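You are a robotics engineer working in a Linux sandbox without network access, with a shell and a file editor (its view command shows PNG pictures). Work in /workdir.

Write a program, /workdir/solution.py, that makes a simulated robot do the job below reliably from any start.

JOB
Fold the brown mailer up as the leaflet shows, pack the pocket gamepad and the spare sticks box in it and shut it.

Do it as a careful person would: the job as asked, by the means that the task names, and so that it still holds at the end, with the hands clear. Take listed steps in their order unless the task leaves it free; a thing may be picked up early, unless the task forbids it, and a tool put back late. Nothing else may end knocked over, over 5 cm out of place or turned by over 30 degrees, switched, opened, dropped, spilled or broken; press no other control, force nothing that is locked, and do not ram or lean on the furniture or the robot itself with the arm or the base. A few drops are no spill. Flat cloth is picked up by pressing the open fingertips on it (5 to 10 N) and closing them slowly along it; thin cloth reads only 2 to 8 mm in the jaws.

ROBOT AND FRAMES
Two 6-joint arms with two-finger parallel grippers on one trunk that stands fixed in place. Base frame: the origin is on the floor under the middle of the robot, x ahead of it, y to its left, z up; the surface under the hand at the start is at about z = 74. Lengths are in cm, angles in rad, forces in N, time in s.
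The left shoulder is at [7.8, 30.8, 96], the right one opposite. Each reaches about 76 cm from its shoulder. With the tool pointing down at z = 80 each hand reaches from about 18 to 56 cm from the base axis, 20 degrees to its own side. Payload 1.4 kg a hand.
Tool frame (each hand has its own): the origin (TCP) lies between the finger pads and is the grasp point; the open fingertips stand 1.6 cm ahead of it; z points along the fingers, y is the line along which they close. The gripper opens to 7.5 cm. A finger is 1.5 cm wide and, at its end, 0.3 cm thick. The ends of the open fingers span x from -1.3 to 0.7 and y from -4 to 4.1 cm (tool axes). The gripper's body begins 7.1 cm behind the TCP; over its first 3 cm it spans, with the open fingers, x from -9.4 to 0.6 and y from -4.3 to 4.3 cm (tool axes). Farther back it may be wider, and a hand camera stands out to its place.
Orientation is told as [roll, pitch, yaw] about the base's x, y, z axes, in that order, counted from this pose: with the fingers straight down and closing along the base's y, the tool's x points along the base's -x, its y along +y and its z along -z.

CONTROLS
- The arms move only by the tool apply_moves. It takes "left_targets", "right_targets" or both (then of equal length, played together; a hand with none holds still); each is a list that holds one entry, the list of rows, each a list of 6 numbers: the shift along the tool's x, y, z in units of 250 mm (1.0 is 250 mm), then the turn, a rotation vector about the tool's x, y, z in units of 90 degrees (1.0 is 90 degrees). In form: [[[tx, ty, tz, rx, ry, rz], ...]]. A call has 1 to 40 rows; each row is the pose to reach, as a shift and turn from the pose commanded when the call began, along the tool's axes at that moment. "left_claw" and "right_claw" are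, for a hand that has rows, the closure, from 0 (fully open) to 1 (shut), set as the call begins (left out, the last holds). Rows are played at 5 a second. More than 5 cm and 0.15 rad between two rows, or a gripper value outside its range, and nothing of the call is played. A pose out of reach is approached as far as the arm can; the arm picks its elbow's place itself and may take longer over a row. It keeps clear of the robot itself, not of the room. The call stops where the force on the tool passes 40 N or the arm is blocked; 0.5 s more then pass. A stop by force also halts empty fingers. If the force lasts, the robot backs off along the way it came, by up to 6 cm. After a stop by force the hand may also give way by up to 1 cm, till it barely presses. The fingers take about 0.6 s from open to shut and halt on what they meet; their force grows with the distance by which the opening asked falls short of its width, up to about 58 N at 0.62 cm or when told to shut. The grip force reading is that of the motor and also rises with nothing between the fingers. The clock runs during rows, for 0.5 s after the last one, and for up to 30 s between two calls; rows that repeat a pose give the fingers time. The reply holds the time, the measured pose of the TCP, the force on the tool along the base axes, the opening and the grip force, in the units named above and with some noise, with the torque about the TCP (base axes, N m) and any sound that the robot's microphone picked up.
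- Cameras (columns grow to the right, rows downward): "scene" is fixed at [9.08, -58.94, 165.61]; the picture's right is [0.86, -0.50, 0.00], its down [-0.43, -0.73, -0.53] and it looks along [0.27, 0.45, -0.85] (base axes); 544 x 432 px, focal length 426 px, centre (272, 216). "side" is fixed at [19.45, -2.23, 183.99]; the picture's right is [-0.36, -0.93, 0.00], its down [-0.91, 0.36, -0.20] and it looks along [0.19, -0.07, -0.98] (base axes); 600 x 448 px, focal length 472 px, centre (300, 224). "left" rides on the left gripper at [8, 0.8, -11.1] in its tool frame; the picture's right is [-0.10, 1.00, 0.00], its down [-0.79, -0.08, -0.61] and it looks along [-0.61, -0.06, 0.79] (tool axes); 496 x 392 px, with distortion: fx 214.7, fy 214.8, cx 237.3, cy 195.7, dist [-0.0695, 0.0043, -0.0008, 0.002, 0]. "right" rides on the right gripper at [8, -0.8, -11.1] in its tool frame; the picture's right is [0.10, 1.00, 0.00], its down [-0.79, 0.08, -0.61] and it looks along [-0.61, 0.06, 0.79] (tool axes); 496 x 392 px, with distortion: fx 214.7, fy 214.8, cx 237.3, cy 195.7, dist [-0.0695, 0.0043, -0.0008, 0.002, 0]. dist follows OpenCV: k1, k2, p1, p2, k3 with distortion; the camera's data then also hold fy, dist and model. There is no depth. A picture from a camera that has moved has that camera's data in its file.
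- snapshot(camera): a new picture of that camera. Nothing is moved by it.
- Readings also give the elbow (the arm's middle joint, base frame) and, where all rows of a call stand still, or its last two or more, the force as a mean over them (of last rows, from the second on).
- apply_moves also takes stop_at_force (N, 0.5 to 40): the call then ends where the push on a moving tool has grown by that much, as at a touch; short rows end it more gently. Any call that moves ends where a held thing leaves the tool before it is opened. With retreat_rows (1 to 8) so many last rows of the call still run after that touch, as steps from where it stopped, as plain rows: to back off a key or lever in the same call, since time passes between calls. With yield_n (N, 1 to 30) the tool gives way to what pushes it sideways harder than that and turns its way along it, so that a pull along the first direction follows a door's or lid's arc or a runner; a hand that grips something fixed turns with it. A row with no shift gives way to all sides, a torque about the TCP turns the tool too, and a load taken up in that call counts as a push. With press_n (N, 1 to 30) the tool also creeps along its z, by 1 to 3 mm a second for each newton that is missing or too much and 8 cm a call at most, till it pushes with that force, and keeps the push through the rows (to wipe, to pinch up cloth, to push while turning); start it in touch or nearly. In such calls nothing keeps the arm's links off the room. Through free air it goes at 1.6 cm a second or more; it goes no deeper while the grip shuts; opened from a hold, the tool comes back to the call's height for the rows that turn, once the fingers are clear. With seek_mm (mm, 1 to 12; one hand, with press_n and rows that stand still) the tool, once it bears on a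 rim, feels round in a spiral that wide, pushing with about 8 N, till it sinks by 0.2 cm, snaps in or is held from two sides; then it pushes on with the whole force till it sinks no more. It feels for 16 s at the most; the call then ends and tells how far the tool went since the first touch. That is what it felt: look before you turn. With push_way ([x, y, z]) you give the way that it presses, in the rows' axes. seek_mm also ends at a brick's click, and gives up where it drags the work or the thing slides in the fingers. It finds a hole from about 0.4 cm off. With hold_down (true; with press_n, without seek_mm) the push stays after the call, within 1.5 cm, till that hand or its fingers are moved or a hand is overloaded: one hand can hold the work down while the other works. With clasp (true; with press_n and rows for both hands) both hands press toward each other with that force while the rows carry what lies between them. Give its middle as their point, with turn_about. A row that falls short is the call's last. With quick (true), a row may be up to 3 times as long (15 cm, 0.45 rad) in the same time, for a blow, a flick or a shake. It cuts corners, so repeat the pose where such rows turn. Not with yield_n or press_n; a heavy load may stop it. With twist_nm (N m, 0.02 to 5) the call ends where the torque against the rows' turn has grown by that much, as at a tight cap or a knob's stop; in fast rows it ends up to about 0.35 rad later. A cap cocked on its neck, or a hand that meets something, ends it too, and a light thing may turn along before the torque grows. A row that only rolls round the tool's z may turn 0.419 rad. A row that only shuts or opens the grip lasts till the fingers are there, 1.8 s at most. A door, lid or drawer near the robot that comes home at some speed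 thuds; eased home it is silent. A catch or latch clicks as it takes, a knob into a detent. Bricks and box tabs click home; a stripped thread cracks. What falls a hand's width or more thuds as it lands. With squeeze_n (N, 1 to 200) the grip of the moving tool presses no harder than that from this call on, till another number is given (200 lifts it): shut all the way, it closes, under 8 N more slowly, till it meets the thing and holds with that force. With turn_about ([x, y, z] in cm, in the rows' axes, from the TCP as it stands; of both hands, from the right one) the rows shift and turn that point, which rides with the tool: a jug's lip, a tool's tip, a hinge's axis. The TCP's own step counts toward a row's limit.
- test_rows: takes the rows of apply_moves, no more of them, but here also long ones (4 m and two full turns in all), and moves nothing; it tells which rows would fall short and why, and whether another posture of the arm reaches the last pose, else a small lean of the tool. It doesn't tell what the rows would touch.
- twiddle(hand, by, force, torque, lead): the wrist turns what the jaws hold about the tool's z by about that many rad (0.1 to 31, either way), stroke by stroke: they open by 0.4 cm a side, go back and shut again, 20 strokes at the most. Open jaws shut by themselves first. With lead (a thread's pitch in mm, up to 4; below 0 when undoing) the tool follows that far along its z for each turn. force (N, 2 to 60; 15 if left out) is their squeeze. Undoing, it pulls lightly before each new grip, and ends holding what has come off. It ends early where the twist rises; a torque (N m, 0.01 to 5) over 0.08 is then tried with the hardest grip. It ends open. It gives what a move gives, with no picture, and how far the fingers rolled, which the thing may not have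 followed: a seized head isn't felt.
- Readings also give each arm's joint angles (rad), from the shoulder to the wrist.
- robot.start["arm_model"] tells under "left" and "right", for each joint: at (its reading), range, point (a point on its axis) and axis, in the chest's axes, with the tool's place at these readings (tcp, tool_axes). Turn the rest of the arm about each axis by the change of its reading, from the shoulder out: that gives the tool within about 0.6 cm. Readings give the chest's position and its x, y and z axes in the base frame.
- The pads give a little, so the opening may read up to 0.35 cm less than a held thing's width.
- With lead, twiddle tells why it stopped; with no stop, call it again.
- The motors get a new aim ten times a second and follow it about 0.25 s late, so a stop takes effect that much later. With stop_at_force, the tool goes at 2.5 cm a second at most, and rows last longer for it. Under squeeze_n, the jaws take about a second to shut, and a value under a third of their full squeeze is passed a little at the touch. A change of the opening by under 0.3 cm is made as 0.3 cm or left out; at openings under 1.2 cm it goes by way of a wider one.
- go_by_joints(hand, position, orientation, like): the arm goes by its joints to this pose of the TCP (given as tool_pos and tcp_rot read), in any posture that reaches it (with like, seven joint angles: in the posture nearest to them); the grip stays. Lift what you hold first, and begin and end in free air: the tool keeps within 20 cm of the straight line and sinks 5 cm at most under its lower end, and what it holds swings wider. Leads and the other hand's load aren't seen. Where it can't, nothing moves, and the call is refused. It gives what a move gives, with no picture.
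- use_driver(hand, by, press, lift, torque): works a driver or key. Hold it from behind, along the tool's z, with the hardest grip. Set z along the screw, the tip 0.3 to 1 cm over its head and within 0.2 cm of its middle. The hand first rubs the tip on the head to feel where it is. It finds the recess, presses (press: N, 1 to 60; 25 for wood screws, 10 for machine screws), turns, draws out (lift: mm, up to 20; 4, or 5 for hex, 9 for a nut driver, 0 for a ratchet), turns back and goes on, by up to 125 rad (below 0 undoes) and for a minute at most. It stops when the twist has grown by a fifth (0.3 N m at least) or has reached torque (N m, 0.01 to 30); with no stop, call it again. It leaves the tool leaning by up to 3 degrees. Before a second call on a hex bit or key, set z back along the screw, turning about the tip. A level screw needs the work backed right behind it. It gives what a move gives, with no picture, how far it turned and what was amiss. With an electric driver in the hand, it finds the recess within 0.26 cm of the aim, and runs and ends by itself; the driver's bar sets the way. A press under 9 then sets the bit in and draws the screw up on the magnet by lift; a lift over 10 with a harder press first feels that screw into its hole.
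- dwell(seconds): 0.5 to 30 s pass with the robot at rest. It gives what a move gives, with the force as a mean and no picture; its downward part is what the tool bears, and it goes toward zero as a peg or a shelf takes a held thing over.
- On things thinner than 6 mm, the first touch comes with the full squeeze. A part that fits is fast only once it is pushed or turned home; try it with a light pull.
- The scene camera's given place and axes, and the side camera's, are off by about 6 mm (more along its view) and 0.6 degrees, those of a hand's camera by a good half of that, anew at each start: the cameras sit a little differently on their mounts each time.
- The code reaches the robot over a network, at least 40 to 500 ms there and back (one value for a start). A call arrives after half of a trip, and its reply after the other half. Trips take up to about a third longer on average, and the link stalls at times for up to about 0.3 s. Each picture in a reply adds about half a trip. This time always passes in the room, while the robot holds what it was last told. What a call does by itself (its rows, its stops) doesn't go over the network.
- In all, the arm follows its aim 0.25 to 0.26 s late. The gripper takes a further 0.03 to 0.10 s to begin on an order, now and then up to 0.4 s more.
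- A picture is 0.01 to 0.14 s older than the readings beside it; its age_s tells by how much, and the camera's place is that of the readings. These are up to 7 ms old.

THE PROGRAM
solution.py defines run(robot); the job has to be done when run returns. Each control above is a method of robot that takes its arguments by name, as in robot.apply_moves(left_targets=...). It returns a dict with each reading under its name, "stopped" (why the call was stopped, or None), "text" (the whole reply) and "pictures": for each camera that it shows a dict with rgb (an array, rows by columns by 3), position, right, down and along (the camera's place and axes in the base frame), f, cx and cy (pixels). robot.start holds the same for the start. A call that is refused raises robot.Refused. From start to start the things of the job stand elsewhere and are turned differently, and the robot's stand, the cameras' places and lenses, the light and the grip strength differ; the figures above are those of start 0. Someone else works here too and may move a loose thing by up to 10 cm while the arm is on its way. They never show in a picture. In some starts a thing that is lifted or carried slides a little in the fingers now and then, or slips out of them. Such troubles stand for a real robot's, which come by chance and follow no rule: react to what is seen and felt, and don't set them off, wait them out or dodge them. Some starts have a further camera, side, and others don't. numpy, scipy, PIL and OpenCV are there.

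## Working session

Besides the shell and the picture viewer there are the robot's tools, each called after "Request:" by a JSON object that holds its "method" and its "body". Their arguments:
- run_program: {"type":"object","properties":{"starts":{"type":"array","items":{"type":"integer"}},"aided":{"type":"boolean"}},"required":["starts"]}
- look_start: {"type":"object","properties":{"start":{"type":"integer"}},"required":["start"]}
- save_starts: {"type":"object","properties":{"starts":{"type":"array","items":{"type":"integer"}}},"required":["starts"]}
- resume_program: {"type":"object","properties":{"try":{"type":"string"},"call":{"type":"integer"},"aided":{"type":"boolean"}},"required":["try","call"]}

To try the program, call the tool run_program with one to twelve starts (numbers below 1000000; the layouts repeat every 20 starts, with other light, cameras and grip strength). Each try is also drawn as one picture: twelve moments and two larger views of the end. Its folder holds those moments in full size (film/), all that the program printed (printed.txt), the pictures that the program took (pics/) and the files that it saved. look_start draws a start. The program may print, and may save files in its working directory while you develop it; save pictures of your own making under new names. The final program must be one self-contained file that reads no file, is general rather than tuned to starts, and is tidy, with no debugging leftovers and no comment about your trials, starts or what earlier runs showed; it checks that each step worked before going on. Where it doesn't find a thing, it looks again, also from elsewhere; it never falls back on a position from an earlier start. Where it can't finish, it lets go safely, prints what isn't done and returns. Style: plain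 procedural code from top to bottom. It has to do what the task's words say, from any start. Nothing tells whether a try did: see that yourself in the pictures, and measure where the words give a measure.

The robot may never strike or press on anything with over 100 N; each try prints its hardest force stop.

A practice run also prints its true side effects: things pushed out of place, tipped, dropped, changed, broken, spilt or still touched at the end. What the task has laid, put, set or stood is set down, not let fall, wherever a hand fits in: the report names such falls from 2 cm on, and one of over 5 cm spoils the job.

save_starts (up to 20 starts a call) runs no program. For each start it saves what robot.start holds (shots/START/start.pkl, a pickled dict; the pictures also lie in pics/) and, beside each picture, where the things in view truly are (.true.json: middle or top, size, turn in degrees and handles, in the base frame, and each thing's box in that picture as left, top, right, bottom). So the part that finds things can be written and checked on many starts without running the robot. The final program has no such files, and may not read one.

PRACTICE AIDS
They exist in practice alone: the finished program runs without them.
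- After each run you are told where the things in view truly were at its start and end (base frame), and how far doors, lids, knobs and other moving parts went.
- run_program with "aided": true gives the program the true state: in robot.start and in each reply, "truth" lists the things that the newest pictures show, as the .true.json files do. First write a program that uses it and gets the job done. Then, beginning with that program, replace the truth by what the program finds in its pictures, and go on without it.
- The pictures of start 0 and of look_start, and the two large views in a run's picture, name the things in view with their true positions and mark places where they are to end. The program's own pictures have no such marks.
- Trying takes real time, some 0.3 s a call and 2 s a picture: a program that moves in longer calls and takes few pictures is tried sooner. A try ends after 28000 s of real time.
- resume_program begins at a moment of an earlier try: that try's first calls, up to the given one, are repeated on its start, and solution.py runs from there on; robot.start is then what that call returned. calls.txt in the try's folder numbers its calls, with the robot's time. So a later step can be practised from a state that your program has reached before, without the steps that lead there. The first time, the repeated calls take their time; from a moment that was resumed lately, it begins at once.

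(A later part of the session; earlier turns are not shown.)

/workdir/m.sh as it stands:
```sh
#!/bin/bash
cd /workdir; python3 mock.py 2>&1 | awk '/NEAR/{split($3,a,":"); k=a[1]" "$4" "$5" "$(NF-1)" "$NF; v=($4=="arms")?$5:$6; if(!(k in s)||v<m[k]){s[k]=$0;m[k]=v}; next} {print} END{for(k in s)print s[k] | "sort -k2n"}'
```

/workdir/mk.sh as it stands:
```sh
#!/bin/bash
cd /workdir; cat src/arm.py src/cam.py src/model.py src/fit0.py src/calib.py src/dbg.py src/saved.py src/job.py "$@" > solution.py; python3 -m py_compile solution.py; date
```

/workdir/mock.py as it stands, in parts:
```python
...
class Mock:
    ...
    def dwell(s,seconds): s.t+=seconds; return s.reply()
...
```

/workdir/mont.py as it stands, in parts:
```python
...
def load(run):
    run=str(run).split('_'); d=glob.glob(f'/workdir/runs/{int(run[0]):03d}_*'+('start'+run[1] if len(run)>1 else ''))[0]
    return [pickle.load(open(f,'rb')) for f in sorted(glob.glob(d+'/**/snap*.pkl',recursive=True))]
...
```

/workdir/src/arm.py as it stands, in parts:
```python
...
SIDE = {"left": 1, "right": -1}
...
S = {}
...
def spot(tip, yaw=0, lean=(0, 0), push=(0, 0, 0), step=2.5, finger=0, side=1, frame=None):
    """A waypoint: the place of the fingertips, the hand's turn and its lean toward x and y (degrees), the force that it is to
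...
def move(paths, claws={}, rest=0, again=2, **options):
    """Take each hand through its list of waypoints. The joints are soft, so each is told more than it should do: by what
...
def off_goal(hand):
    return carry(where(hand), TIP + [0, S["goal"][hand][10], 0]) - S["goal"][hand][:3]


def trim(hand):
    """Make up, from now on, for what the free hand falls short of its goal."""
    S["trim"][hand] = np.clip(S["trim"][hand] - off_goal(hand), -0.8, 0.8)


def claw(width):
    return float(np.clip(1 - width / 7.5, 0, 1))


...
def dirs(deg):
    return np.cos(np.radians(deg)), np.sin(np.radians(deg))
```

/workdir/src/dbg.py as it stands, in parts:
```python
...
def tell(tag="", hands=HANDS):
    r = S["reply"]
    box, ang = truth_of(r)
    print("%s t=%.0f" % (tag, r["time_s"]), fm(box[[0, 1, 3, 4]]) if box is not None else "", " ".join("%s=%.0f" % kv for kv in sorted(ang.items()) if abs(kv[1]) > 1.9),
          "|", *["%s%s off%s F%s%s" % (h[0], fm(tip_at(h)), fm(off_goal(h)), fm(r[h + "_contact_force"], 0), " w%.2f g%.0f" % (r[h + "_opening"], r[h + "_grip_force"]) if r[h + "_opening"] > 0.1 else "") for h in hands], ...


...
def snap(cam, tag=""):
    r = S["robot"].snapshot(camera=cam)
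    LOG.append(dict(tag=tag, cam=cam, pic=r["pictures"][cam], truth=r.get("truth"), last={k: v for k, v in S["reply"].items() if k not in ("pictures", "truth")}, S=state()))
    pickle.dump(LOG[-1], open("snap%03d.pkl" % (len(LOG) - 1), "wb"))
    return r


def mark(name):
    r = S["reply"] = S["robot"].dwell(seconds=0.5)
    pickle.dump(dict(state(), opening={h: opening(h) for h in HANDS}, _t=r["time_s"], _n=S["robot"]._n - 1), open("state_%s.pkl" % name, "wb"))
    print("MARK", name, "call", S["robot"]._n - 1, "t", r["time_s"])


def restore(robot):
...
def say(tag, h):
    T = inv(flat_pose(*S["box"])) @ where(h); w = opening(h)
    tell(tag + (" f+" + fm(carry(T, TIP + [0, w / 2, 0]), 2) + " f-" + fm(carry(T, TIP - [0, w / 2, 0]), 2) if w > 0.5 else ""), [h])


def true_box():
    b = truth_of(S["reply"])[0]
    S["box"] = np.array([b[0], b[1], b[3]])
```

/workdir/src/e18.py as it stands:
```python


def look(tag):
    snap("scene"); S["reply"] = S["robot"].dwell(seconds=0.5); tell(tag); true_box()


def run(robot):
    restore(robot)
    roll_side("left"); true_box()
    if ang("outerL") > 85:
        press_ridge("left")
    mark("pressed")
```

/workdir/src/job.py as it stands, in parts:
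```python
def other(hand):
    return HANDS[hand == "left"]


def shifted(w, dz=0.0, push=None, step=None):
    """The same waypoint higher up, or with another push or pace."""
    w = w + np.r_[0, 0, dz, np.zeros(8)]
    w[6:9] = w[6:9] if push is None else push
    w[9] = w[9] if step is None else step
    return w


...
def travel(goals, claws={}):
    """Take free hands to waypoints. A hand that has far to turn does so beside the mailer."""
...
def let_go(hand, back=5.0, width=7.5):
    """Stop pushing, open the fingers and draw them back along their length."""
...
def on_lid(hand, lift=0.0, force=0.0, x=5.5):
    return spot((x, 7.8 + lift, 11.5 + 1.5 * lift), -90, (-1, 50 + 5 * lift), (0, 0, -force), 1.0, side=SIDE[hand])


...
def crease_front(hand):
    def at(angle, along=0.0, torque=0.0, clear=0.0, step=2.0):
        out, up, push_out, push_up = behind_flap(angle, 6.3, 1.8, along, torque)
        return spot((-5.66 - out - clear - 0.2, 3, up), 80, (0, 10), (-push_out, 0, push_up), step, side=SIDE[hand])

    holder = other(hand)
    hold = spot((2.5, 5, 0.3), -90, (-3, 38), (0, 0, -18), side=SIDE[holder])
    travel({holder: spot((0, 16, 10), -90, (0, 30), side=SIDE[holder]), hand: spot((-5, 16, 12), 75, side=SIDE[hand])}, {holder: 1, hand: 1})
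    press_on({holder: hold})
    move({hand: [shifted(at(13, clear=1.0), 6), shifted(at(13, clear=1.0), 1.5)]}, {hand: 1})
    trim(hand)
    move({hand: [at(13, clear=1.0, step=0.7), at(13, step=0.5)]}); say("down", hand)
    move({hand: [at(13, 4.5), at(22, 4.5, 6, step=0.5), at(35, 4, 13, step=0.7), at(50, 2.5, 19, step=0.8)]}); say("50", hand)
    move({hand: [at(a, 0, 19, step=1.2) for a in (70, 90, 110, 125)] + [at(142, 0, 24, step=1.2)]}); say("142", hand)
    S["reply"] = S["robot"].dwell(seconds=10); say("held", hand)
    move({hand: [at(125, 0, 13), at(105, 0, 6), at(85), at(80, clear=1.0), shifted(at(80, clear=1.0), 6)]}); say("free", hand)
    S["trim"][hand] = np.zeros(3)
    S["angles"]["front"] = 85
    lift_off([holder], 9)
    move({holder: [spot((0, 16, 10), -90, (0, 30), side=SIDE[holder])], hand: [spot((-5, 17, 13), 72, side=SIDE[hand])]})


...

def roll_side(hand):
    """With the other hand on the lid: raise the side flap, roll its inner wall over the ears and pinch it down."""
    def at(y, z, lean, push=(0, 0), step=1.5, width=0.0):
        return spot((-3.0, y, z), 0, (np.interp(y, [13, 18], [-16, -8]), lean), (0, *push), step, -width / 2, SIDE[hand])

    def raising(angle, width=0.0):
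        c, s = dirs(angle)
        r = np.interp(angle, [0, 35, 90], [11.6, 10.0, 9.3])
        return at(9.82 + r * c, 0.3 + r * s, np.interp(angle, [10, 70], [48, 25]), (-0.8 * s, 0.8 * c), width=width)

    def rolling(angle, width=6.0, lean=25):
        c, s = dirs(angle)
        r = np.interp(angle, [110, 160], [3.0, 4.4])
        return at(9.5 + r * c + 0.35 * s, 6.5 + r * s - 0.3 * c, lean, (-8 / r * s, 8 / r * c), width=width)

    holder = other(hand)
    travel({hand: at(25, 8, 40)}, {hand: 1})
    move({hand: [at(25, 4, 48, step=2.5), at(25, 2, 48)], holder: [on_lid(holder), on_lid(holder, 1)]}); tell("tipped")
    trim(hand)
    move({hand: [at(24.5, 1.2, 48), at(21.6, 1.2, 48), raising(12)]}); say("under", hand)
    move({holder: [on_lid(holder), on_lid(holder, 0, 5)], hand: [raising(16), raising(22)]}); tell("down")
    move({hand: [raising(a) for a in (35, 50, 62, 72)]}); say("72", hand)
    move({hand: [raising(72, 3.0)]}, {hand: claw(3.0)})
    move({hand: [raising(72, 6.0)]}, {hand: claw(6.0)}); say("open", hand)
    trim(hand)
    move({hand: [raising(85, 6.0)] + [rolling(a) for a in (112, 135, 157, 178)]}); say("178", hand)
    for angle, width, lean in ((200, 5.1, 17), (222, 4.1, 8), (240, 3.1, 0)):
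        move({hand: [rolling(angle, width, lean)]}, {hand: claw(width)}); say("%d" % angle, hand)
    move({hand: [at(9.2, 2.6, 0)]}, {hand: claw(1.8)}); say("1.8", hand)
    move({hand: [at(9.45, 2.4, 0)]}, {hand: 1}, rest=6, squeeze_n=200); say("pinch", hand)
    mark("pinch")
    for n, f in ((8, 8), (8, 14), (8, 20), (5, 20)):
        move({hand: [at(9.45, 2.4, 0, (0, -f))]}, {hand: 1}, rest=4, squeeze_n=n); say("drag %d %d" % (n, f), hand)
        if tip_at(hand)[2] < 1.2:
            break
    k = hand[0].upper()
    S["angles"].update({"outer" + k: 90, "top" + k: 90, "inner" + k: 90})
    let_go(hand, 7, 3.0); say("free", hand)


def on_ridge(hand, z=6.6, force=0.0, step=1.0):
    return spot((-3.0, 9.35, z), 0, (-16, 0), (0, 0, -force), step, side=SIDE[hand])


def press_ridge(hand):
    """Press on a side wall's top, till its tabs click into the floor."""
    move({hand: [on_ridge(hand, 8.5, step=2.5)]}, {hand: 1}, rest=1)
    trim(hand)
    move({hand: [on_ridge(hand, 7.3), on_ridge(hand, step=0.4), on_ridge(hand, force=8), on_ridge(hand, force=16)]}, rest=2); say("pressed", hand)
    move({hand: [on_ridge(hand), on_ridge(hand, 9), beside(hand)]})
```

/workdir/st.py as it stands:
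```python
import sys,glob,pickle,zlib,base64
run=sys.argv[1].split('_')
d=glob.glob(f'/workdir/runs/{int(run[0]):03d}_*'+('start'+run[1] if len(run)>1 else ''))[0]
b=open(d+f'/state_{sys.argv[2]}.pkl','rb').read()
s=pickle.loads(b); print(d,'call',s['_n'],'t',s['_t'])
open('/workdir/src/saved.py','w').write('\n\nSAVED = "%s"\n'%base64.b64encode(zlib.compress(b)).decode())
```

Request:
{"method": "resume_program", "body": {"try": "045_start12", "call": 171, "aided": true}}

```text
start 12: the program ran to its end; ended at 369 s after 22 calls; force stops 1, the hardest at 40 N; side effects: pk mailer lid is still touched; pk mailer right dust is still touched; pk mailer left inner is still touched; picture: runs/046_start12/film.png
truly, at the start (base frame, cm): brown mailer middle [32.8, -0.5, 74.1], turned -87.0 degrees; pocket gamepad middle [43.8, 21.8, 74.8], turned -158.0 degrees; brown mailer inside top [33.2, -0.5, 74.3], turned -87.0 degrees; spare sticks box middle [45.4, -32.0, 75.0], turned -119.0 degrees; brown mailer right wall top middle [33.5, -17.0, 74.1], turned to 0.0 degrees (shut 90.0, open 0.0); brown mailer right inner wall middle [33.6, -20.4, 74.1], turned to 0.0 degrees (shut 90.0, open 0.0); brown mailer left wall top middle [32.0, 15.9, 74.1], turned to 0.0 degrees (shut 90.0, open 0.0); brown mailer right outer wall middle [33.3, -13.5, 74.1], turned to -0.0 degrees (shut 90.0, open 0.0); brown mailer left inner wall middle [31.9, 19.4, 74.1], turned to 0.0 degrees (shut 90.0, open 0.0); brown mailer left outer wall middle [32.2, 12.5, 74.1], turned to -0.0 degrees (shut 90.0, open 0.0); brown mailer left back ear middle [40.9, 11.8, 74.1], turned to 0.0 degrees (shut 90.0, open 0.0); brown mailer right back ear middle [41.9,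 -12.1, 74.1], turned to 0.0 degrees (shut 90.0, open 0.0); brown mailer right front ear middle [24.6, -12.9, 74.1], turned to -0.0 degrees (shut 90.0, open 0.0); brown mailer left front ear middle [23.6, 11.1, 74.1], turned to -0.0 degrees (shut 90.0, open 0.0); brown mailer left lid wing middle [49.8, 11.3, 74.1], turned to 0.0 degrees (shut 90.0, open 0.0); brown mailer right lid wing middle [50.7, -10.8, 74.1], turned to 0.0 degrees (shut 90.0, open 0.0)
truly, at the end (base frame, cm): brown mailer middle [37.2, -2.0, 74.2], turned -87.0 degrees; pocket gamepad middle [47.0, 22.2, 74.8], turned -157.0 degrees; brown mailer inside top [37.6, -2.0, 74.3], turned -87.0 degrees; spare sticks box middle [45.4, -32.0, 75.0], turned -119.0 degrees; brown mailer right lid wing middle [43.5, -12.7, 86.0], turned to 0.2 degrees (shut 90.0, open 0.0); brown mailer left front ear middle [33.1, 7.6, 77.5], turned to 83.5 degrees (shut 90.0, open 0.0); brown mailer left inner wall middle [36.7, 7.3, 80.9], turned to 66.2 degrees (shut 90.0, open 0.0); brown mailer left wall top middle [36.6, 10.5, 80.2], turned to 41.3 degrees (shut 90.0, open 0.0); brown mailer left outer wall middle [36.6, 9.2, 77.0], turned to 63.9 degrees (shut 90.0, open 0.0); brown mailer lid middle [42.9, -1.7, 86.0], turned to 2.4 degrees (shut 90.0, open 0.0); brown mailer right back ear middle [40.9, -11.4, 77.2], turned to 87.6 degrees (shut 90.0, open 0.0); brown mailer left back ear middle [39.9, 7.7, 77.3], turned to 89.5 degrees (shut 90.0, open 0.0); brown mailer front wall middle [31.1, -2.3, 77.2], turned to 81.4 degrees (shut 90.0, open 0.0); brown mailer tuck flap middle [42.8, -1.7, 94.2], turned to 0.4 degrees (shut 90.0, open 0.0); brown mailer left lid wing middle [42.5, 9.3, 86.0], turned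 to -1.3 degrees (shut 90.0, open 0.0); brown mailer back wall middle [42.9, -1.7, 77.3], turned to 88.2 degrees (shut 90.0, open 0.0)
truly, parts that move: brown mailer right wall top turns from 90 (shut) to 0 (open) degrees: 0 at the start, 0 to 0.8 on the way, 0.8 at the end; brown mailer right inner wall turns from 90 (shut) to 0 (open) degrees: 0 at the start, -0.1 to 0 on the way, -0.1 at the end; brown mailer left wall top turns from 90 (shut) to 0 (open) degrees: 0 at the start, -0.8 to 73.1 on the way, 41.3 at the end; brown mailer right outer wall turns from 90 (shut) to 0 (open) degrees: -0 at the start, -0 to 2.3 on the way, 0.7 at the end; brown mailer left inner wall turns from 90 (shut) to 0 (open) degrees: 0 at the start, 0 to 110.9 on the way, 66.2 at the end; brown mailer left outer wall turns from 90 (shut) to 0 (open) degrees: -0 at the start, -0.2 to 90.4 on the way, 63.9 at the end; brown mailer left back ear turns from 90 (shut) to 0 (open) degrees: 0 at the start, -6.6 to 158.8 on the way, 89.5 at the end; brown mailer right back ear turns from 90 (shut) to 0 (open) degrees: 0 at the start, -6.6 to 154.7 on the way, 87.6 at the end
.20) f-(-3.03,6.23,3.76) t=351 (37.7,-2.2,2.0,0.0) back=91 backL=90 backR=88 front=81 frontL=89 innerL=70 outerL=88 topL=73 | l(-3.0,6.2,3.8) off(-0.0,0.2,-0.0) F(-1,2,3) w4.12 g1
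240 f+(-2.97,10.21,2.85) f-(-2.99,7.07,2.87) t=352 (37.7,-2.1,2.0,0.0) back=91 backL=90 backR=88 front=81 frontL=89 innerL=86 outerL=89 topL=72 | l(-3.0,7.1,2.9) off(0.0,0.1,0.0) F(-2,1,4) w3.14 g0
move cut short: stopped in row 2 (left hand): the held thing left the tool; the commanded pose is now the measured one
1.8 f+(-3.04,9.74,2.68) f-(-3.03,8.09,2.70) t=355 (37.6,-2.0,2.0,0.0) back=91 backL=90 backR=88 front=81 frontL=89 innerL=102 outerL=89 topL=68 | l(-3.0,8.9,2.7) off(-0.0,-0.3,0.1) F(2,-2,-0) w1.65 g1
pinch f+(-3.12,9.68,2.56) f-(-3.12,8.86,2.56) t=357 (37.5,-2.0,2.0,0.0) back=91 backL=90 backR=88 front=82 frontL=90 innerL=111 outerL=90 topL=69 | l(-3.1,9.3,2.6) off(-0.1,-0.2,0.2) F(1,-3,3) w0.82 g58
MARK pinch call 15 t 358.6
drag 8 8 f+(-3.17,9.63,2.50) f-(-3.18,8.71,2.51) t=361 (37.5,-2.0,2.0,0.0) back=91 backL=90 backR=88 front=82 frontL=90 innerL=111 outerL=90 topL=69 | l(-3.2,9.2,2.5) off(-0.2,-0.3,0.1) F(1,-3,14) w0.92 g10
drag 8 14 f+(-3.26,9.59,2.20) f-(-3.28,8.67,2.21) t=363 (37.5,-2.0,2.0,0.0) back=91 backL=90 backR=88 front=82 frontL=90 innerL=110 outerL=90 topL=70 | l(-3.3,9.1,2.2) off(-0.3,-0.3,-0.2) F(1,-2,17) w0.92 g11
move cut short: left hand out of reach, approached as far as the arm can: row 2 (row 2: the arm would meet the robot's body; short by 0.9 cm and 0.035 rad)
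drag 8 20 f+(-3.73,10.15,1.36) f-(-3.75,9.23,1.36) t=364 (37.5,-2.0,2.0,0.0) back=91 backL=90 backR=88 front=82 frontL=90 frontR=81 innerL=109 outerL=90 topL=71 | l(-3.7,9.7,1.4) off(0.0,0.0,0.0) F(1,-3,18) w0.92 g11
move cut short: left hand out of reach, approached as far as the arm can: row 1 (row 1: the arm would meet the robot's body; short by 2.6 cm and 0.07 rad)
drag 5 20 f+(-3.91,10.15,0.57) f-(-3.92,9.23,0.57) t=365 (37.5,-2.0,2.0,0.0) back=91 backL=90 backR=88 front=83 frontL=90 frontR=81 innerL=108 outerL=90 topL=72 | l(-3.9,9.7,0.6) off(0.0,0.0,0.0) F(2,-5,12) w0.92 g7
move cut short: stopped in row 2 (left hand): the force on the tool passed its limit at 40 N (the readings are from after the stop); the commanded pose is now the measured one
free f+(-5.82,10.93,6.92) f-(-5.84,8.82,6.91) t=368 (37.1,-1.9,3.0,0.0) back=88 backL=90 backR=88 front=81 frontL=86 innerL=66 lid=2 outerL=75 topL=41 | l(-5.8,9.9,6.9) off(-0.2,0.1,-0.4) F(1,2,-2) w2.11 g0
MARK pressed call 22 t 369.3
```

```bash
cd /workdir && cut -c1-260 runs/046_start12/printed.txt | head -9; grep -o "truly, parts.*" -r runs/046_start12/*.txt | head -2; ls runs/046_start12; python3 - <<'EOF'
import pickle,glob
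d=pickle.load(open('/workdir/shots/12/start.pkl','rb'))
import json
for f in glob.glob('/workdir/shots/12/pics/*side.true.json'):
    for t in json.load(open(f)) if isinstance(json.load(open(f)),list) else json.load(open(f))['things']:
        if 'mailer' in t['name'] and ('top' in t['name'] or 'inner' in t['name'] or t['name']=='brown mailer' or 'lid' in t['name']): print(t)
EOF
```

```text
tipped t=337 (37.5,-2.0,3.0,8.0) back=83 backR=88 frontL=81 frontR=81 outerR=2 | l(-3.4,24.9,1.8) off(-0.4,-0.1,-0.2) F(-0,0,2) r(5.7,-8.9,13.0) off(0.2,-0.1,-0.0) F(4,-1,-3) w0.23 g59
under t=339 (37.9,-2.7,2.0,7.0) back=84 backL=90 backR=88 frontL=81 frontR=81 innerL=3 outerL=6 topL=4 | l(-2.7,21.0,2.7) off(0.3,0.4,0.1) F(1,3,-2)
down t=341 (37.8,-2.3,2.0,0.0) back=91 backL=90 backR=88 frontL=81 frontR=81 innerL=12 outerL=16 topL=13 | l(-2.7,20.1,4.4) off(0.3,0.5,0.1) F(2,5,-2) r(5.9,-8.2,11.5) off(0.4,-0.4,-0.0) F(3,-4,7) w0.23 g59
72 t=343 (37.8,-2.3,2.0,0.0) back=92 backL=90 backR=88 frontL=84 frontR=81 innerL=6 outerL=67 topL=8 | l(-2.6,12.8,9.6) off(0.4,0.1,0.2) F(0,2,-4)
open f+(-2.31,18.22,7.12) f-(-2.69,12.77,9.62) t=346 (37.7,-2.2,2.0,0.0) back=91 backL=90 backR=88 frontL=84 frontR=81 innerL=4 outerL=70 topL=5 | l(-2.7,12.8,9.6) off(0.3,0.0,0.3) F(-0,0,1) w6.01 g0
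178 f+(-2.66,11.29,3.98) f-(-2.97,5.78,6.35) t=349 (37.7,-2.2,2.0,0.0) back=91 backL=90 backR=88 front=80 frontL=93 innerL=45 outerL=90 topL=60 | l(-3.0,5.8,6.4) off(-0.0,0.7,-0.6) F(1,1,4) w6.01 g0
200 f+(-2.82,10.50,3.62) f-(-3.02,5.59,5.06) t=350 (37.7,-2.2,2.0,0.0) back=91 backL=90 backR=88 front=80 frontL=92 innerL=49 outerL=89 topL=73 | l(-3.0,5.6,5.1) off(-0.0,0.4,-0.2) F(-2,2,3) w5.12 g0
222 f+(-2.95,10.31,3.20) f-(-3.03,6.23,3.76) t=351 (37.7,-2.2,2.0,0.0) back=91 backL=90 backR=88 front=81 frontL=89 innerL=70 outerL=88 topL=73 | l(-3.0,6.2,3.8) off(-0.0,0.2,-0.0) F(-1,2,3) w4.12 g1
240 f+(-2.97,10.21,2.85) f-(-2.99,7.07,2.87) t=352 (37.7,-2.1,2.0,0.0) back=91 backL=90 backR=88 front=81 frontL=89 innerL=86 outerL=89 topL=72 | l(-3.0,7.1,2.9) off(0.0,0.1,0.0) F(-2,1,4) w3.14 g0
calls.txt
film
film.png
printed.txt
solution.py
state_pinch.pkl
state_pressed.pkl
{'name': 'brown mailer', 'centre': [32.8, -0.5, 74.1], 'size': [19.6, 11.3, 0.3], 'yaw': -87.0, 'tilt': 0, 'foot_top_z': [74.0, 74.3], 'box': [207, 214, 336, 322]}
{'name': 'brown mailer right wall top', 'centre': [33.5, -17.0, 74.1], 'moves': 'turns', 'axis': [-1.0, -0.04, 0.0], 'pivot': [33.5, -16.6, 74.1], 'now': 0.0, 'shut_open': [90.0, 0.0], 'box': [337, 286, 370, 340]}
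{'name': 'brown mailer right inner wall', 'centre': [33.6, -20.4, 74.1], 'handles': [[33.7, -22.7, 74.1]], 'moves': 'turns', 'axis': [-1.0, -0.04, 0.0], 'pivot': [33.5, -17.3, 74.1], 'now': 0.0, 'shut_open': [90.0, 0.0], 'box': [340, 287, 386, 349]}
{'name': 'brown mailer left wall top', 'centre': [32.0, 15.9, 74.1], 'moves': 'turns', 'axis': [1.0, 0.04, 0.0], 'pivot': [32.1, 15.6, 74.1], 'now': 0.0, 'shut_open': [90.0, 0.0], 'box': [175, 198, 210, 247]}
{'name': 'brown mailer left inner wall', 'centre': [31.9, 19.4, 74.1], 'handles': [[31.8, 21.7, 74.1]], 'moves': 'turns', 'axis': [1.0, 0.04, 0.0], 'pivot': [32.0, 16.3, 74.1], 'now': 0.0, 'shut_open': [90.0, 0.0], 'box': [148, 184, 208, 246]}
{'name': 'brown mailer left lid wing', 'centre': [49.8, 11.3, 74.1], 'handles': [[50.8, 13.6, 74.1]], 'moves': 'turns', 'axis': [1.0, 0.04, 0.0], 'pivot': [49.7, 8.9, 74.1], 'now': 0.0, 'shut_open': [90.0, 0.0], 'box': [253, 142, 292, 188]}
{'name': 'brown mailer right lid wing', 'centre': [50.7, -10.8, 74.1], 'handles': [[52.0, -13.0, 74.1]], 'moves': 'turns', 'axis': [-1.0, -0.04, 0.0], 'pivot': [50.4, -8.5, 74.1], 'now': 0.0, 'shut_open': [90.0, 0.0]}
```

```bash
cd /workdir && python3 - <<'EOF'
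import re
s=open('src/job.py').read()
a=s.index('def roll_side'); b=s.index('def on_ridge')
s=s[:a]+'''def roll_side(hand):
    """With the other hand on the lid: raise the side flap, roll its inner wall over the ears and pinch it down. The inner
    finger pushes close to the ridge, since the tabs only reach the slots if the ridge's outer crease is bent right over."""
    def at(y, z, lean, push=(0, 0), step=1.5, width=0.0):
        return spot((-3.0, y, z), 0, (np.interp(y, [13, 18], [-16, -8]), lean), (0, *push), step, -width / 2, SIDE[hand])

    def raising(angle, width=0.0):
        c, s = dirs(angle)
        r = np.interp(angle, [0, 35, 90], [11.6, 10.0, 8.3])
        return at(9.82 + r * c, 0.3 + r * s, np.interp(angle, [10, 70], [48, 25]), (-0.8 * s, 0.8 * c), width=width)

    holder = other(hand)
    travel({hand: at(25, 8, 40)}, {hand: 1})
    move({hand: [at(25, 4, 48, step=2.5), at(25, 2, 48)], holder: [on_lid(holder), on_lid(holder, 1)]}); tell("tipped")
    trim(hand)
    move({hand: [at(24.5, 1.2, 48), at(21.6, 1.2, 48), raising(12)]}); say("under", hand)
    move({holder: [on_lid(holder), on_lid(holder, 0, 5)], hand: [raising(16), raising(22)]}); tell("down")
    move({hand: [raising(a) for a in (35, 50, 62, 72)]}); say("72", hand)
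    move({hand: [raising(76, 3.2)]}, {hand: claw(3.2)}); say("open", hand)
    trim(hand)
    move({hand: [raising(85, 3.2), at(9.6, 8.5, 25, (-2, -0.5), 0.8, 3.2), at(8.4, 7.9, 25, (-2.5, -3.5), 0.6, 3.2)]}); say("60", hand)
    move({hand: [at(7.8, 6.8, 25, (-1, -6), 0.5, 3.2)]}); say("95", hand)
    move({hand: [at(7.7, 5.5, 22, (0, -6), 0.5, 2.6)]}, {hand: claw(2.6)}); say("127", hand)
    move({hand: [at(7.6, 4.3, 12, (0, -4), 0.6, 2.6)]}); say("142", hand)
    move({hand: [at(7.6, 2.6, 0, (0, -2), 0.6, 2.6)]}); say("156", hand)
    move({hand: [at(9.45, 2.4, 0)]}, {hand: 1}, rest=6, squeeze_n=200); say("pinch", hand)
    mark("pinch")
    k = hand[0].upper()
    S["angles"].update({"outer" + k: 90, "top" + k: 90, "inner" + k: 90})
    let_go(hand, 7, 3.0); say("free", hand)


'''+s[b:]
s=s.replace('on_ridge(hand, force=8), on_ridge(hand, force=16)]','on_ridge(hand, force=7), on_ridge(hand, force=13)]')
open('src/job.py','w').write(s)
EOF
./mk.sh src/e18.py && ./m.sh
```

```text
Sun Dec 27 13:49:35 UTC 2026
mock ok: time 24 calls 18
  NEAR 2 travel:595<roll_side:834 right card 0.1 f1-1 wingR
  NEAR 3 roll_side:835<run:872 right card 0.1 f2-1 tuck
  NEAR 4 roll_side:837<run:872 right card 0.1 f1-1 wingR
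  NEAR 15 let_go:628<roll_side:851 right card 0.1 f2-1 tuck
```

Request:
{"method": "resume_program", "body": {"try": "045_start12", "call": 171, "aided": true}}

```text
start 12: the program ran to its end; ended at 367 s after 19 calls; force stops 0; side effects: pk mailer lid is still touched; pk mailer right dust is still touched; picture: runs/047_start12/film.png
truly, at the start (base frame, cm): brown mailer middle [32.8, -0.5, 74.1], turned -87.0 degrees; pocket gamepad middle [43.8, 21.8, 74.8], turned -158.0 degrees; brown mailer inside top [33.2, -0.5, 74.3], turned -87.0 degrees; spare sticks box middle [45.4, -32.0, 75.0], turned -119.0 degrees; brown mailer right wall top middle [33.5, -17.0, 74.1], turned to 0.0 degrees (shut 90.0, open 0.0); brown mailer right inner wall middle [33.6, -20.4, 74.1], turned to 0.0 degrees (shut 90.0, open 0.0); brown mailer left wall top middle [32.0, 15.9, 74.1], turned to 0.0 degrees (shut 90.0, open 0.0); brown mailer right outer wall middle [33.3, -13.5, 74.1], turned to -0.0 degrees (shut 90.0, open 0.0); brown mailer left inner wall middle [31.9, 19.4, 74.1], turned to 0.0 degrees (shut 90.0, open 0.0); brown mailer left outer wall middle [32.2, 12.5, 74.1], turned to -0.0 degrees (shut 90.0, open 0.0); brown mailer left back ear middle [40.9, 11.8, 74.1], turned to 0.0 degrees (shut 90.0, open 0.0); brown mailer right back ear middle [41.9, -12.1, 74.1], turned to 0.0 degrees (shut 90.0, open 0.0); brown mailer right front ear middle [24.6, -12.9, 74.1], turned to -0.0 degrees (shut 90.0, open 0.0); brown mailer left front ear middle [23.6, 11.1, 74.1], turned to -0.0 degrees (shut 90.0, open 0.0); brown mailer left lid wing middle [49.8, 11.3, 74.1], turned to 0.0 degrees (shut 90.0, open 0.0); brown mailer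 right lid wing middle [50.7, -10.8, 74.1], turned to 0.0 degrees (shut 90.0, open 0.0)
truly, at the end (base frame, cm): brown mailer middle [38.6, -2.7, 74.2], turned -88.0 degrees; pocket gamepad middle [47.0, 22.2, 74.8], turned -156.0 degrees; brown mailer inside top [39.0, -2.7, 74.3], turned -88.0 degrees; spare sticks box middle [45.4, -32.0, 75.0], turned -119.0 degrees; brown mailer right lid wing middle [44.3, -13.5, 86.0], turned to 1.4 degrees (shut 90.0, open 0.0); brown mailer lid middle [43.9, -2.5, 85.9], turned to 1.5 degrees (shut 90.0, open 0.0); brown mailer right back ear middle [42.1, -12.1, 77.1], turned to 87.6 degrees (shut 90.0, open 0.0); brown mailer left inner wall middle [37.9, 13.0, 82.3], turned to 2.0 degrees (shut 90.0, open 0.0); brown mailer tuck flap middle [43.6, -2.5, 94.2], turned to -1.4 degrees (shut 90.0, open 0.0); brown mailer right front ear middle [35.2, -12.7, 77.6], turned to 81.2 degrees (shut 90.0, open 0.0); brown mailer back wall middle [44.2, -2.5, 77.3], turned to 91.2 degrees (shut 90.0, open 0.0); brown mailer left wall top middle [38.0, 11.3, 79.3], turned to 8.4 degrees (shut 90.0, open 0.0); brown mailer left lid wing middle [43.5, 8.6, 86.0], turned to -1.4 degrees (shut 90.0, open 0.0); brown mailer right outer wall middle [39.2, -15.7, 74.2], turned to 0.5 degrees (shut 90.0, open 0.0); brown mailer right wall top middle [39.3, -19.2, 74.2], turned to 0.8 degrees (shut 90.0, open 0.0); brown mailer left outer wall middle [38.1, 9.2, 76.6], turned to 50.4 degrees (shut 90.0, open 0.0)
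truly, parts that move: brown mailer right wall top turns from 90 (shut) to 0 (open) degrees: 0 at the start, 0 to 0.8 on the way, 0.8 at the end; brown mailer right inner wall turns from 90 (shut) to 0 (open) degrees: 0 at the start, -0.1 to 0 on the way, -0.1 at the end; brown mailer left wall top turns from 90 (shut) to 0 (open) degrees: 0 at the start, -0.3 to 20.8 on the way, 8.4 at the end; brown mailer right outer wall turns from 90 (shut) to 0 (open) degrees: -0 at the start, -0 to 2.3 on the way, 0.5 at the end; brown mailer left inner wall turns from 90 (shut) to 0 (open) degrees: 0 at the start, -2.6 to 12.8 on the way, 2 at the end; brown mailer left outer wall turns from 90 (shut) to 0 (open) degrees: -0 at the start, -0.4 to 90.8 on the way, 50.4 at the end; brown mailer left back ear turns from 90 (shut) to 0 (open) degrees: 0 at the start, 0 to 101.8 on the way, 90.1 at the end; brown mailer right back ear turns from 90 (shut) to 0 (open) degrees: 0 at the start, 0 to 87.7 on the way, 87.6 at the end
 l(-3.3,25.0,1.8) off(-0.3,-0.1,-0.2) F(-0,-0,2) r(6.0,-8.8,13.1) off(0.5,0.0,0.1) F(-0,0,-3) w0.23 g59
under t=339 (38.4,-2.6,2.0,8.0) back=84 backR=88 frontL=81 frontR=81 innerL=3 outerL=6 outerR=2 topL=4 | l(-2.8,21.0,2.8) off(0.1,0.4,0.2) F(2,3,-2)
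down t=340 (37.9,-2.3,2.0,0.0) back=91 backL=90 backR=88 frontL=81 frontR=81 innerL=12 outerL=16 topL=13 | l(-3.0,20.0,4.3) off(-0.0,0.4,0.1) F(0,4,-1) r(6.0,-8.3,11.5) off(0.5,-0.5,0.0) F(4,-5,8) w0.23 g59
72 t=343 (38.1,-2.4,3.0,0.0) back=92 backL=90 backR=88 frontL=82 frontR=81 innerL=8 outerL=60 topL=9 | l(-2.9,13.4,9.0) off(0.0,0.9,0.2) F(-1,6,-2)
open f+(-2.91,16.15,7.41) f-(-3.04,13.22,8.63) t=344 (38.1,-2.7,4.0,0.0) back=92 backL=90 backR=88 frontL=82 frontR=81 innerL=10 outerL=58 topL=11 wingR=3 | l(-3.0,13.2,8.6) off(-0.1,1.3,-0.1) F(-2,4,5) w3.17 g0
60 f+(-3.35,11.62,5.94) f-(-3.48,8.67,7.10) t=346 (38.5,-3.1,4.0,0.0) back=91 backL=90 backR=88 frontL=90 frontR=81 innerL=-3 outerL=90 topL=3 wingL=-3 wingR=4 | l(-3.5,8.7,7.1) off(-0.5,0.2,-0.8) F(-2,4,4) w3.17 g0
95 f+(-5.04,12.60,3.25) f-(-5.09,9.57,4.28) t=348 (38.5,-3.0,3.0,0.0) back=91 backL=90 backR=88 front=79 frontL=87 frontR=81 innerL=2 outerL=81 topL=7 wingR=3 | l(-5.1,9.6,4.3) off(-2.2,1.7,-2.5) F(2,0,1) w3.20 g0
127 f+(-5.05,12.04,2.52) f-(-5.11,9.57,3.22) t=350 (38.5,-3.0,3.0,0.0) back=91 backL=90 backR=88 front=79 frontL=88 frontR=81 innerL=3 outerL=83 topL=7 wingR=3 | l(-5.1,9.6,3.2) off(-2.2,1.7,-2.3) F(-4,2,2) w2.57 g0
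142 f+(-4.69,11.93,2.58) f-(-4.72,9.38,2.89) t=351 (38.5,-2.9,3.0,0.0) back=91 backL=90 backR=88 front=79 frontL=90 frontR=81 innerL=2 outerL=90 topL=10 wingR=3 | l(-4.7,9.4,2.9) off(-1.8,1.7,-1.4) F(-4,6,2) w2.57 g0
156 f+(-4.70,12.88,3.24) f-(-4.72,10.36,2.94) t=352 (38.5,-2.9,3.0,0.0) back=91 backL=95 backR=88 front=79 frontL=91 frontR=81 innerL=6 outerL=91 topL=19 wingR=3 | l(-4.7,10.3,2.9) off(-1.9,2.6,0.3) F(-6,10,8) w2.54 g0
pinch t=355 (38.5,-2.9,3.0,0.0) backL=94 backR=88 front=79 frontL=91 frontR=81 innerL=13 outerL=90 topL=21 wingR=2 | l(-3.2,10.1,2.9) off(-0.2,0.6,0.5) F(0,-0,1)
MARK pinch call 13 t 356.0
free f+(-4.63,11.41,9.51) f-(-4.62,8.41,9.41) t=359 (38.5,-2.9,3.0,0.0) back=91 backL=90 backR=88 frontL=89 frontR=81 innerL=4 outerL=89 topL=11 wingR=2 | l(-4.6,9.9,9.5) off(0.5,-0.0,0.3) F(1,1,-2) w3.00 g0
pressed t=363 (38.5,-2.8,3.0,0.0) backL=90 backR=88 front=79 frontL=89 frontR=81 innerL=9 outerL=88 topL=18 tuck=-3 wingR=2 | l(-4.2,10.7,4.9) off(-1.2,1.2,-1.7) F(1,0,12)
MARK pressed call 19 t 367.1
```

```bash
cd /workdir && cut -c1-260 runs/047_start12/printed.txt | head -8
```

```text
tipped t=337 (38.0,-1.8,2.0,9.0) back=83 backR=88 frontL=81 frontR=81 outerR=2 | l(-3.3,25.0,1.8) off(-0.3,-0.1,-0.2) F(-0,-0,2) r(6.0,-8.8,13.1) off(0.5,0.0,0.1) F(-0,0,-3) w0.23 g59
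under t=339 (38.4,-2.6,2.0,8.0) back=84 backR=88 frontL=81 frontR=81 innerL=3 outerL=6 outerR=2 topL=4 | l(-2.8,21.0,2.8) off(0.1,0.4,0.2) F(2,3,-2)
down t=340 (37.9,-2.3,2.0,0.0) back=91 backL=90 backR=88 frontL=81 frontR=81 innerL=12 outerL=16 topL=13 | l(-3.0,20.0,4.3) off(-0.0,0.4,0.1) F(0,4,-1) r(6.0,-8.3,11.5) off(0.5,-0.5,0.0) F(4,-5,8) w0.23 g59
72 t=343 (38.1,-2.4,3.0,0.0) back=92 backL=90 backR=88 frontL=82 frontR=81 innerL=8 outerL=60 topL=9 | l(-2.9,13.4,9.0) off(0.0,0.9,0.2) F(-1,6,-2)
open f+(-2.91,16.15,7.41) f-(-3.04,13.22,8.63) t=344 (38.1,-2.7,4.0,0.0) back=92 backL=90 backR=88 frontL=82 frontR=81 innerL=10 outerL=58 topL=11 wingR=3 | l(-3.0,13.2,8.6) off(-0.1,1.3,-0.1) F(-2,4,5) w3.17 g0
60 f+(-3.35,11.62,5.94) f-(-3.48,8.67,7.10) t=346 (38.5,-3.1,4.0,0.0) back=91 backL=90 backR=88 frontL=90 frontR=81 innerL=-3 outerL=90 topL=3 wingL=-3 wingR=4 | l(-3.5,8.7,7.1) off(-0.5,0.2,-0.8) F(-2,4,4) w3.17 g0
95 f+(-5.04,12.60,3.25) f-(-5.09,9.57,4.28) t=348 (38.5,-3.0,3.0,0.0) back=91 backL=90 backR=88 front=79 frontL=87 frontR=81 innerL=2 outerL=81 topL=7 wingR=3 | l(-5.1,9.6,4.3) off(-2.2,1.7,-2.5) F(2,0,1) w3.20 g0
127 f+(-5.05,12.04,2.52) f-(-5.11,9.57,3.22) t=350 (38.5,-3.0,3.0,0.0) back=91 backL=90 backR=88 front=79 frontL=88 frontR=81 innerL=3 outerL=83 topL=7 wingR=3 | l(-5.1,9.6,3.2) off(-2.2,1.7,-2.3) F(-4,2,2) w2.57 g0
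```

```bash
cd /workdir && python3 - <<'EOF'
s=open('src/job.py').read()
s=s.replace('[11.6, 10.0, 8.3]','[11.6, 10.0, 9.6]')
a=s.index('    move({hand: [raising(76, 3.2)]}'); b=s.index('    move({hand: [at(7.6, 4.3, 12')
s=s[:a]+'''    move({hand: [raising(74, 2.6)]}, {hand: claw(2.6)})
    move({hand: [raising(76, 5.2)]}, {hand: claw(5.2)}); say("open", hand)
    trim(hand, (1, 0, 1)); true_box()
    move({hand: [raising(85, 5.2), at(8.7, 9.6, 25, (-2.4, -1), 1.2, 5.2), at(7.0, 8.9, 25, (-1.7, -2), 1.0, 5.2), at(6.0, 7.3, 25, (-0.5, -3), 1.0, 5.2)]}); say("80", hand)
    move({hand: [at(6.9, 6.8, 25, (0, -3), 0.6, 3.9)]}, {hand: claw(3.9)}); say("3.9", hand)
    move({hand: [at(7.8, 6.6, 25, (0, -4), 0.6, 2.6)]}, {hand: claw(2.6)}); say("95", hand)
    move({hand: [at(7.7, 5.5, 22, (0, -6), 0.4, 2.6)]}); say("127", hand)
'''+s[b:]
s=s.replace('on_lid(holder, 0, 5)], hand','on_lid(holder, 0, 9)], hand')
open('src/job.py','w').write(s)
s=open('src/arm.py').read()
s=s.replace('''def trim(hand):
    """Make up, from now on, for what the free hand falls short of its goal."""
    S["trim"][hand] = np.clip(S["trim"][hand] - off_goal(hand), -0.8, 0.8)''','''def trim(hand, axes=(1, 1, 1)):
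    """Make up, from now on, for what the free hand falls short of its goal."""
    S["trim"][hand] = np.clip(S["trim"][hand] - off_goal(hand) * axes, -0.8, 0.8)''')
open('src/arm.py','w').write(s)
EOF
./mk.sh src/e18.py && ./m.sh
```

```text
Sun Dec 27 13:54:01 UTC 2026
mock ok: time 27 calls 20
  NEAR 2 travel:595<roll_side:834 right card 0.1 f1-1 wingR
  NEAR 3 roll_side:835<run:874 right card 0.1 f2-1 tuck
  NEAR 4 roll_side:837<run:874 right card 0.1 f1-1 wingR
  NEAR 17 let_go:628<roll_side:853 right card 0.1 f2-1 tuck
```

Request:
{"method": "resume_program", "body": {"try": "045_start12", "call": 171, "aided": true}}

```text
start 12: the program ran to its end; ended at 365 s after 19 calls; force stops 0; side effects: pk mailer lid is still touched; pk mailer right dust is still touched; picture: runs/048_start12/film.png
truly, at the start (base frame, cm): brown mailer middle [32.8, -0.5, 74.1], turned -87.0 degrees; pocket gamepad middle [43.8, 21.8, 74.8], turned -158.0 degrees; brown mailer inside top [33.2, -0.5, 74.3], turned -87.0 degrees; spare sticks box middle [45.4, -32.0, 75.0], turned -119.0 degrees; brown mailer right wall top middle [33.5, -17.0, 74.1], turned to 0.0 degrees (shut 90.0, open 0.0); brown mailer right inner wall middle [33.6, -20.4, 74.1], turned to 0.0 degrees (shut 90.0, open 0.0); brown mailer left wall top middle [32.0, 15.9, 74.1], turned to 0.0 degrees (shut 90.0, open 0.0); brown mailer right outer wall middle [33.3, -13.5, 74.1], turned to -0.0 degrees (shut 90.0, open 0.0); brown mailer left inner wall middle [31.9, 19.4, 74.1], turned to 0.0 degrees (shut 90.0, open 0.0); brown mailer left outer wall middle [32.2, 12.5, 74.1], turned to -0.0 degrees (shut 90.0, open 0.0); brown mailer left back ear middle [40.9, 11.8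, 74.1], turned to 0.0 degrees (shut 90.0, open 0.0); brown mailer right back ear middle [41.9, -12.1, 74.1], turned to 0.0 degrees (shut 90.0, open 0.0); brown mailer right front ear middle [24.6, -12.9, 74.1], turned to -0.0 degrees (shut 90.0, open 0.0); brown mailer left front ear middle [23.6, 11.1, 74.1], turned to -0.0 degrees (shut 90.0, open 0.0); brown mailer left lid wing middle [49.8, 11.3, 74.1], turned to 0.0 degrees (shut 90.0, open 0.0); brown mailer right lid wing middle [50.7, -10.8, 74.1], turned to 0.0 degrees (shut 90.0, open 0.0)
truly, at the end (base frame, cm): brown mailer middle [37.7, -2.2, 74.2], turned -88.0 degrees; pocket gamepad middle [46.9, 22.2, 74.8], turned -157.0 degrees; brown mailer inside top [38.1, -2.2, 74.3], turned -88.0 degrees; spare sticks box middle [45.4, -32.0, 75.0], turned -119.0 degrees; brown mailer right lid wing middle [43.6, -13.0, 86.0], turned to 0.6 degrees (shut 90.0, open 0.0); brown mailer left inner wall middle [37.3, 8.9, 81.2], turned to 63.2 degrees (shut 90.0, open 0.0); brown mailer left front ear middle [33.7, 7.5, 77.5], turned to 81.2 degrees (shut 90.0, open 0.0); brown mailer left wall top middle [37.1, 11.6, 79.4], turned to 38.1 degrees (shut 90.0, open 0.0); brown mailer lid middle [43.2, -2.0, 86.0], turned to 0.8 degrees (shut 90.0, open 0.0); brown mailer right back ear middle [41.2, -11.6, 77.1], turned to 87.7 degrees (shut 90.0, open 0.0); brown mailer left outer wall middle [37.2, 9.6, 76.6], turned to 50.8 degrees (shut 90.0, open 0.0); brown mailer left lid wing middle [42.7, 9.1, 86.0], turned to 0.1 degrees (shut 90.0, open 0.0); brown mailer left back ear middle [40.4, 7.5, 77.2], turned to 89.5 degrees (shut 90.0, open 0.0); brown mailer tuck flap middle [43.0, -2.0, 94.2], turned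 to -0.8 degrees (shut 90.0, open 0.0); brown mailer front wall middle [31.6, -2.4, 77.3], turned to 82.0 degrees (shut 90.0, open 0.0); brown mailer back wall middle [43.3, -1.9, 77.3], turned to 90.5 degrees (shut 90.0, open 0.0)
truly, parts that move: brown mailer right wall top turns from 90 (shut) to 0 (open) degrees: 0 at the start, 0 to 0.8 on the way, 0.8 at the end; brown mailer right inner wall turns from 90 (shut) to 0 (open) degrees: 0 at the start, -0.1 to 0 on the way, -0.1 at the end; brown mailer left wall top turns from 90 (shut) to 0 (open) degrees: 0 at the start, -0.3 to 71.6 on the way, 38.1 at the end; brown mailer right outer wall turns from 90 (shut) to 0 (open) degrees: -0 at the start, -0 to 2.3 on the way, 0.7 at the end; brown mailer left inner wall turns from 90 (shut) to 0 (open) degrees: 0 at the start, 0 to 112.3 on the way, 63.2 at the end; brown mailer left outer wall turns from 90 (shut) to 0 (open) degrees: -0 at the start, -0.2 to 90.4 on the way, 50.8 at the end; brown mailer left back ear turns from 90 (shut) to 0 (open) degrees: 0 at the start, 0 to 90.1 on the way, 89.5 at the end; brown mailer right back ear turns from 90 (shut) to 0 (open) degrees: 0 at the start, 0 to 87.7 on the way, 87.7 at the end
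) w0.23 g59
under t=339 (37.9,-2.7,3.0,7.0) back=84 backL=90 backR=88 frontL=81 frontR=81 innerL=3 outerL=6 topL=4 | l(-2.8,21.0,2.8) off(0.2,0.4,0.2) F(2,3,-1)
down t=340 (37.7,-2.2,2.0,0.0) back=91 backL=90 backR=88 frontL=81 frontR=81 innerL=12 outerL=15 topL=13 | l(-2.6,20.2,4.4) off(0.3,0.6,0.1) F(-1,4,-1) r(5.8,-8.2,11.3) off(0.3,-0.4,-0.2) F(1,-3,13) w0.23 g59
72 t=343 (37.7,-2.2,2.0,0.0) back=91 backL=90 backR=88 frontL=84 frontR=81 innerL=6 outerL=67 topL=7 | l(-2.4,12.8,9.9) off(0.6,0.0,0.4) F(0,2,-2)
open f+(-2.24,16.97,7.84) f-(-2.55,12.29,10.04) t=346 (37.7,-2.2,2.0,0.0) back=91 backL=90 backR=88 frontL=85 frontR=81 innerL=5 outerL=73 topL=5 | l(-2.6,12.3,10.0) off(0.4,0.1,0.3) F(-1,-0,2) w5.18 g0
80 f+(-3.07,11.62,4.65) f-(-3.33,6.86,6.73) t=348 (37.7,-2.2,2.0,0.0) back=91 backL=90 backR=88 front=80 frontL=91 innerL=49 outerL=90 topL=51 | l(-3.3,6.9,6.7) off(-0.4,0.8,-0.6) F(-0,2,5) w5.21 g0
3.9 f+(-3.15,10.89,4.65) f-(-3.37,7.35,6.23) t=349 (37.7,-2.2,2.0,0.0) back=91 backL=90 backR=88 front=80 frontL=88 innerL=48 outerL=86 topL=67 | l(-3.4,7.3,6.2) off(-0.4,0.4,-0.6) F(1,-0,4) w3.89 g0
move cut short: stopped in row 2 (left hand): the held thing left the tool; the commanded pose is now the measured one
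95 f+(-2.89,10.09,5.04) f-(-3.04,7.84,6.08) t=352 (37.8,-2.2,2.0,0.0) back=90 backL=90 backR=88 front=80 frontL=89 innerL=64 outerL=86 topL=64 | l(-3.0,7.8,6.1) off(-0.0,-0.0,-0.5) F(4,-2,4) w2.48 g4
127 f+(-3.16,10.40,3.92) f-(-3.28,7.86,4.93) t=354 (37.8,-2.2,2.0,0.0) back=90 backL=90 backR=88 front=81 frontL=89 innerL=78 outerL=88 topL=72 | l(-3.3,7.9,4.9) off(-0.3,0.2,-0.6) F(0,-0,4) w2.74 g1
142 f+(-3.38,10.24,3.26) f-(-3.45,7.56,3.83) t=356 (37.8,-2.2,2.0,0.0) back=90 backL=90 backR=88 front=81 frontL=89 innerL=84 outerL=88 topL=70 | l(-3.4,7.6,3.8) off(-0.4,0.0,-0.5) F(-3,1,2) w2.74 g1
156 f+(-3.45,9.90,2.29) f-(-3.47,7.16,2.33) t=357 (37.8,-2.2,2.0,0.0) back=91 backL=90 backR=88 front=81 frontL=89 innerL=91 outerL=89 topL=68 | l(-3.5,7.2,2.3) off(-0.5,-0.4,-0.3) F(-3,2,1) w2.74 g0
pinch f+(-3.37,9.83,2.24) f-(-3.37,9.01,2.24) t=359 (37.8,-2.2,2.0,0.0) back=91 backL=90 backR=88 front=82 frontL=90 innerL=112 outerL=90 topL=68 | l(-3.4,9.4,2.2) off(-0.4,-0.0,-0.2) F(1,-3,-0) w0.82 g59
MARK pinch call 16 t 360.6
free f+(-5.42,11.06,9.12) f-(-5.42,8.02,9.09) t=363 (37.7,-2.2,2.0,0.0) back=90 backL=90 backR=88 front=82 frontL=81 innerL=63 outerL=51 topL=38 | l(-5.4,9.5,9.1) off(-0.2,0.1,-0.0) F(0,1,-2) w3.04 g0
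MARK pressed call 19 t 364.5
```

```bash
cd /workdir && cut -c1-260 runs/048_start12/printed.txt | head -6
```

```text
tipped t=337 (37.5,-1.9,3.0,8.0) back=83 backR=88 frontL=81 frontR=81 outerR=2 | l(-3.5,24.9,1.8) off(-0.5,-0.1,-0.2) F(-1,-1,2) r(5.7,-8.8,12.9) off(0.2,-0.0,-0.1) F(-2,0,-2) w0.23 g59
under t=339 (37.9,-2.7,3.0,7.0) back=84 backL=90 backR=88 frontL=81 frontR=81 innerL=3 outerL=6 topL=4 | l(-2.8,21.0,2.8) off(0.2,0.4,0.2) F(2,3,-1)
down t=340 (37.7,-2.2,2.0,0.0) back=91 backL=90 backR=88 frontL=81 frontR=81 innerL=12 outerL=15 topL=13 | l(-2.6,20.2,4.4) off(0.3,0.6,0.1) F(-1,4,-1) r(5.8,-8.2,11.3) off(0.3,-0.4,-0.2) F(1,-3,13) w0.23 g59
72 t=343 (37.7,-2.2,2.0,0.0) back=91 backL=90 backR=88 frontL=84 frontR=81 innerL=6 outerL=67 topL=7 | l(-2.4,12.8,9.9) off(0.6,0.0,0.4) F(0,2,-2)
open f+(-2.24,16.97,7.84) f-(-2.55,12.29,10.04) t=346 (37.7,-2.2,2.0,0.0) back=91 backL=90 backR=88 frontL=85 frontR=81 innerL=5 outerL=73 topL=5 | l(-2.6,12.3,10.0) off(0.4,0.1,0.3) F(-1,-0,2) w5.18 g0
80 f+(-3.07,11.62,4.65) f-(-3.33,6.86,6.73) t=348 (37.7,-2.2,2.0,0.0) back=91 backL=90 backR=88 front=80 frontL=91 innerL=49 outerL=90 topL=51 | l(-3.3,6.9,6.7) off(-0.4,0.8,-0.6) F(-0,2,5) w5.21 g0
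```

```bash
cd /workdir && grep -E "(front|back)=1[3-9][0-9]" runs/*/printed.txt | cut -c1-230 | head -40
```

```text
runs/036_start12/printed.txt:142 t=218 (37.1,-2.4,4.0,0.0) back=41 front=138 frontL=-4 frontR=-4 innerL=21 | r(-2.3,-3.5,3.3) off(0.2,-0.5,0.3) F(-8,-4,9)
runs/036_start12/printed.txt:held t=249 (37.1,-2.4,4.0,0.0) back=41 front=139 frontL=-8 frontR=-8 innerL=21 | r(-2.2,-3.5,3.3) off(0.3,-0.5,0.2) F(-5,-2,8)
runs/045_start12/printed.txt:142 t=178 (36.6,-1.4,3.0,0.0) back=41 front=137 frontL=-4 frontR=-4 | r(-2.2,-3.0,3.4) off(0.4,0.0,0.3) F(-9,-2,8)
runs/045_start12/printed.txt:held t=189 (36.6,-1.4,4.0,0.0) back=41 front=138 frontL=-6 frontR=-6 | r(-2.1,-3.1,3.3) off(0.4,-0.1,0.3) F(-7,-2,7)
```

```bash
cd /workdir && python3 - <<'EOF'
s=open('src/job.py').read()
s=s.replace('''    S["reply"] = S["robot"].dwell(seconds=10); say("held", hand)
    move({hand: [at(125, 0, 13), at(105, 0, 6), at(85), at(80, clear=1.0), shifted(at(80, clear=1.0), 6)]})''','''    for a, t in ((147, 35), (152, 48), (156, 60)):
        move({hand: [at(a, 0, t, step=1.2)]}, rest=3); say("%d" % a, hand)
    S["reply"] = S["robot"].dwell(seconds=5); say("held", hand)
    move({hand: [at(145, 0, 22), at(125, 0, 11), at(105, 0, 4), at(88), at(80, clear=1.0), shifted(at(80, clear=1.0), 6)]})''')
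open('src/job.py','w').write(s)
EOF
cat > src/e19.py <<'EOF'


def look(tag):
    snap("scene"); S["reply"] = S["robot"].dwell(seconds=0.5); tell(tag); true_box()


def run(robot):
    restore(robot)
    S["angles"] = dict(back=41, front=14)
    crease_front("right")
    look("front"); mark("front")
EOF
python3 st.py 34 front && ./mk.sh src/e19.py && ./m.sh
```

```text
/workdir/runs/034_start12 call 38 t 161.5
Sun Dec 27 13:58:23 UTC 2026
mock ok: time 37 calls 19
```

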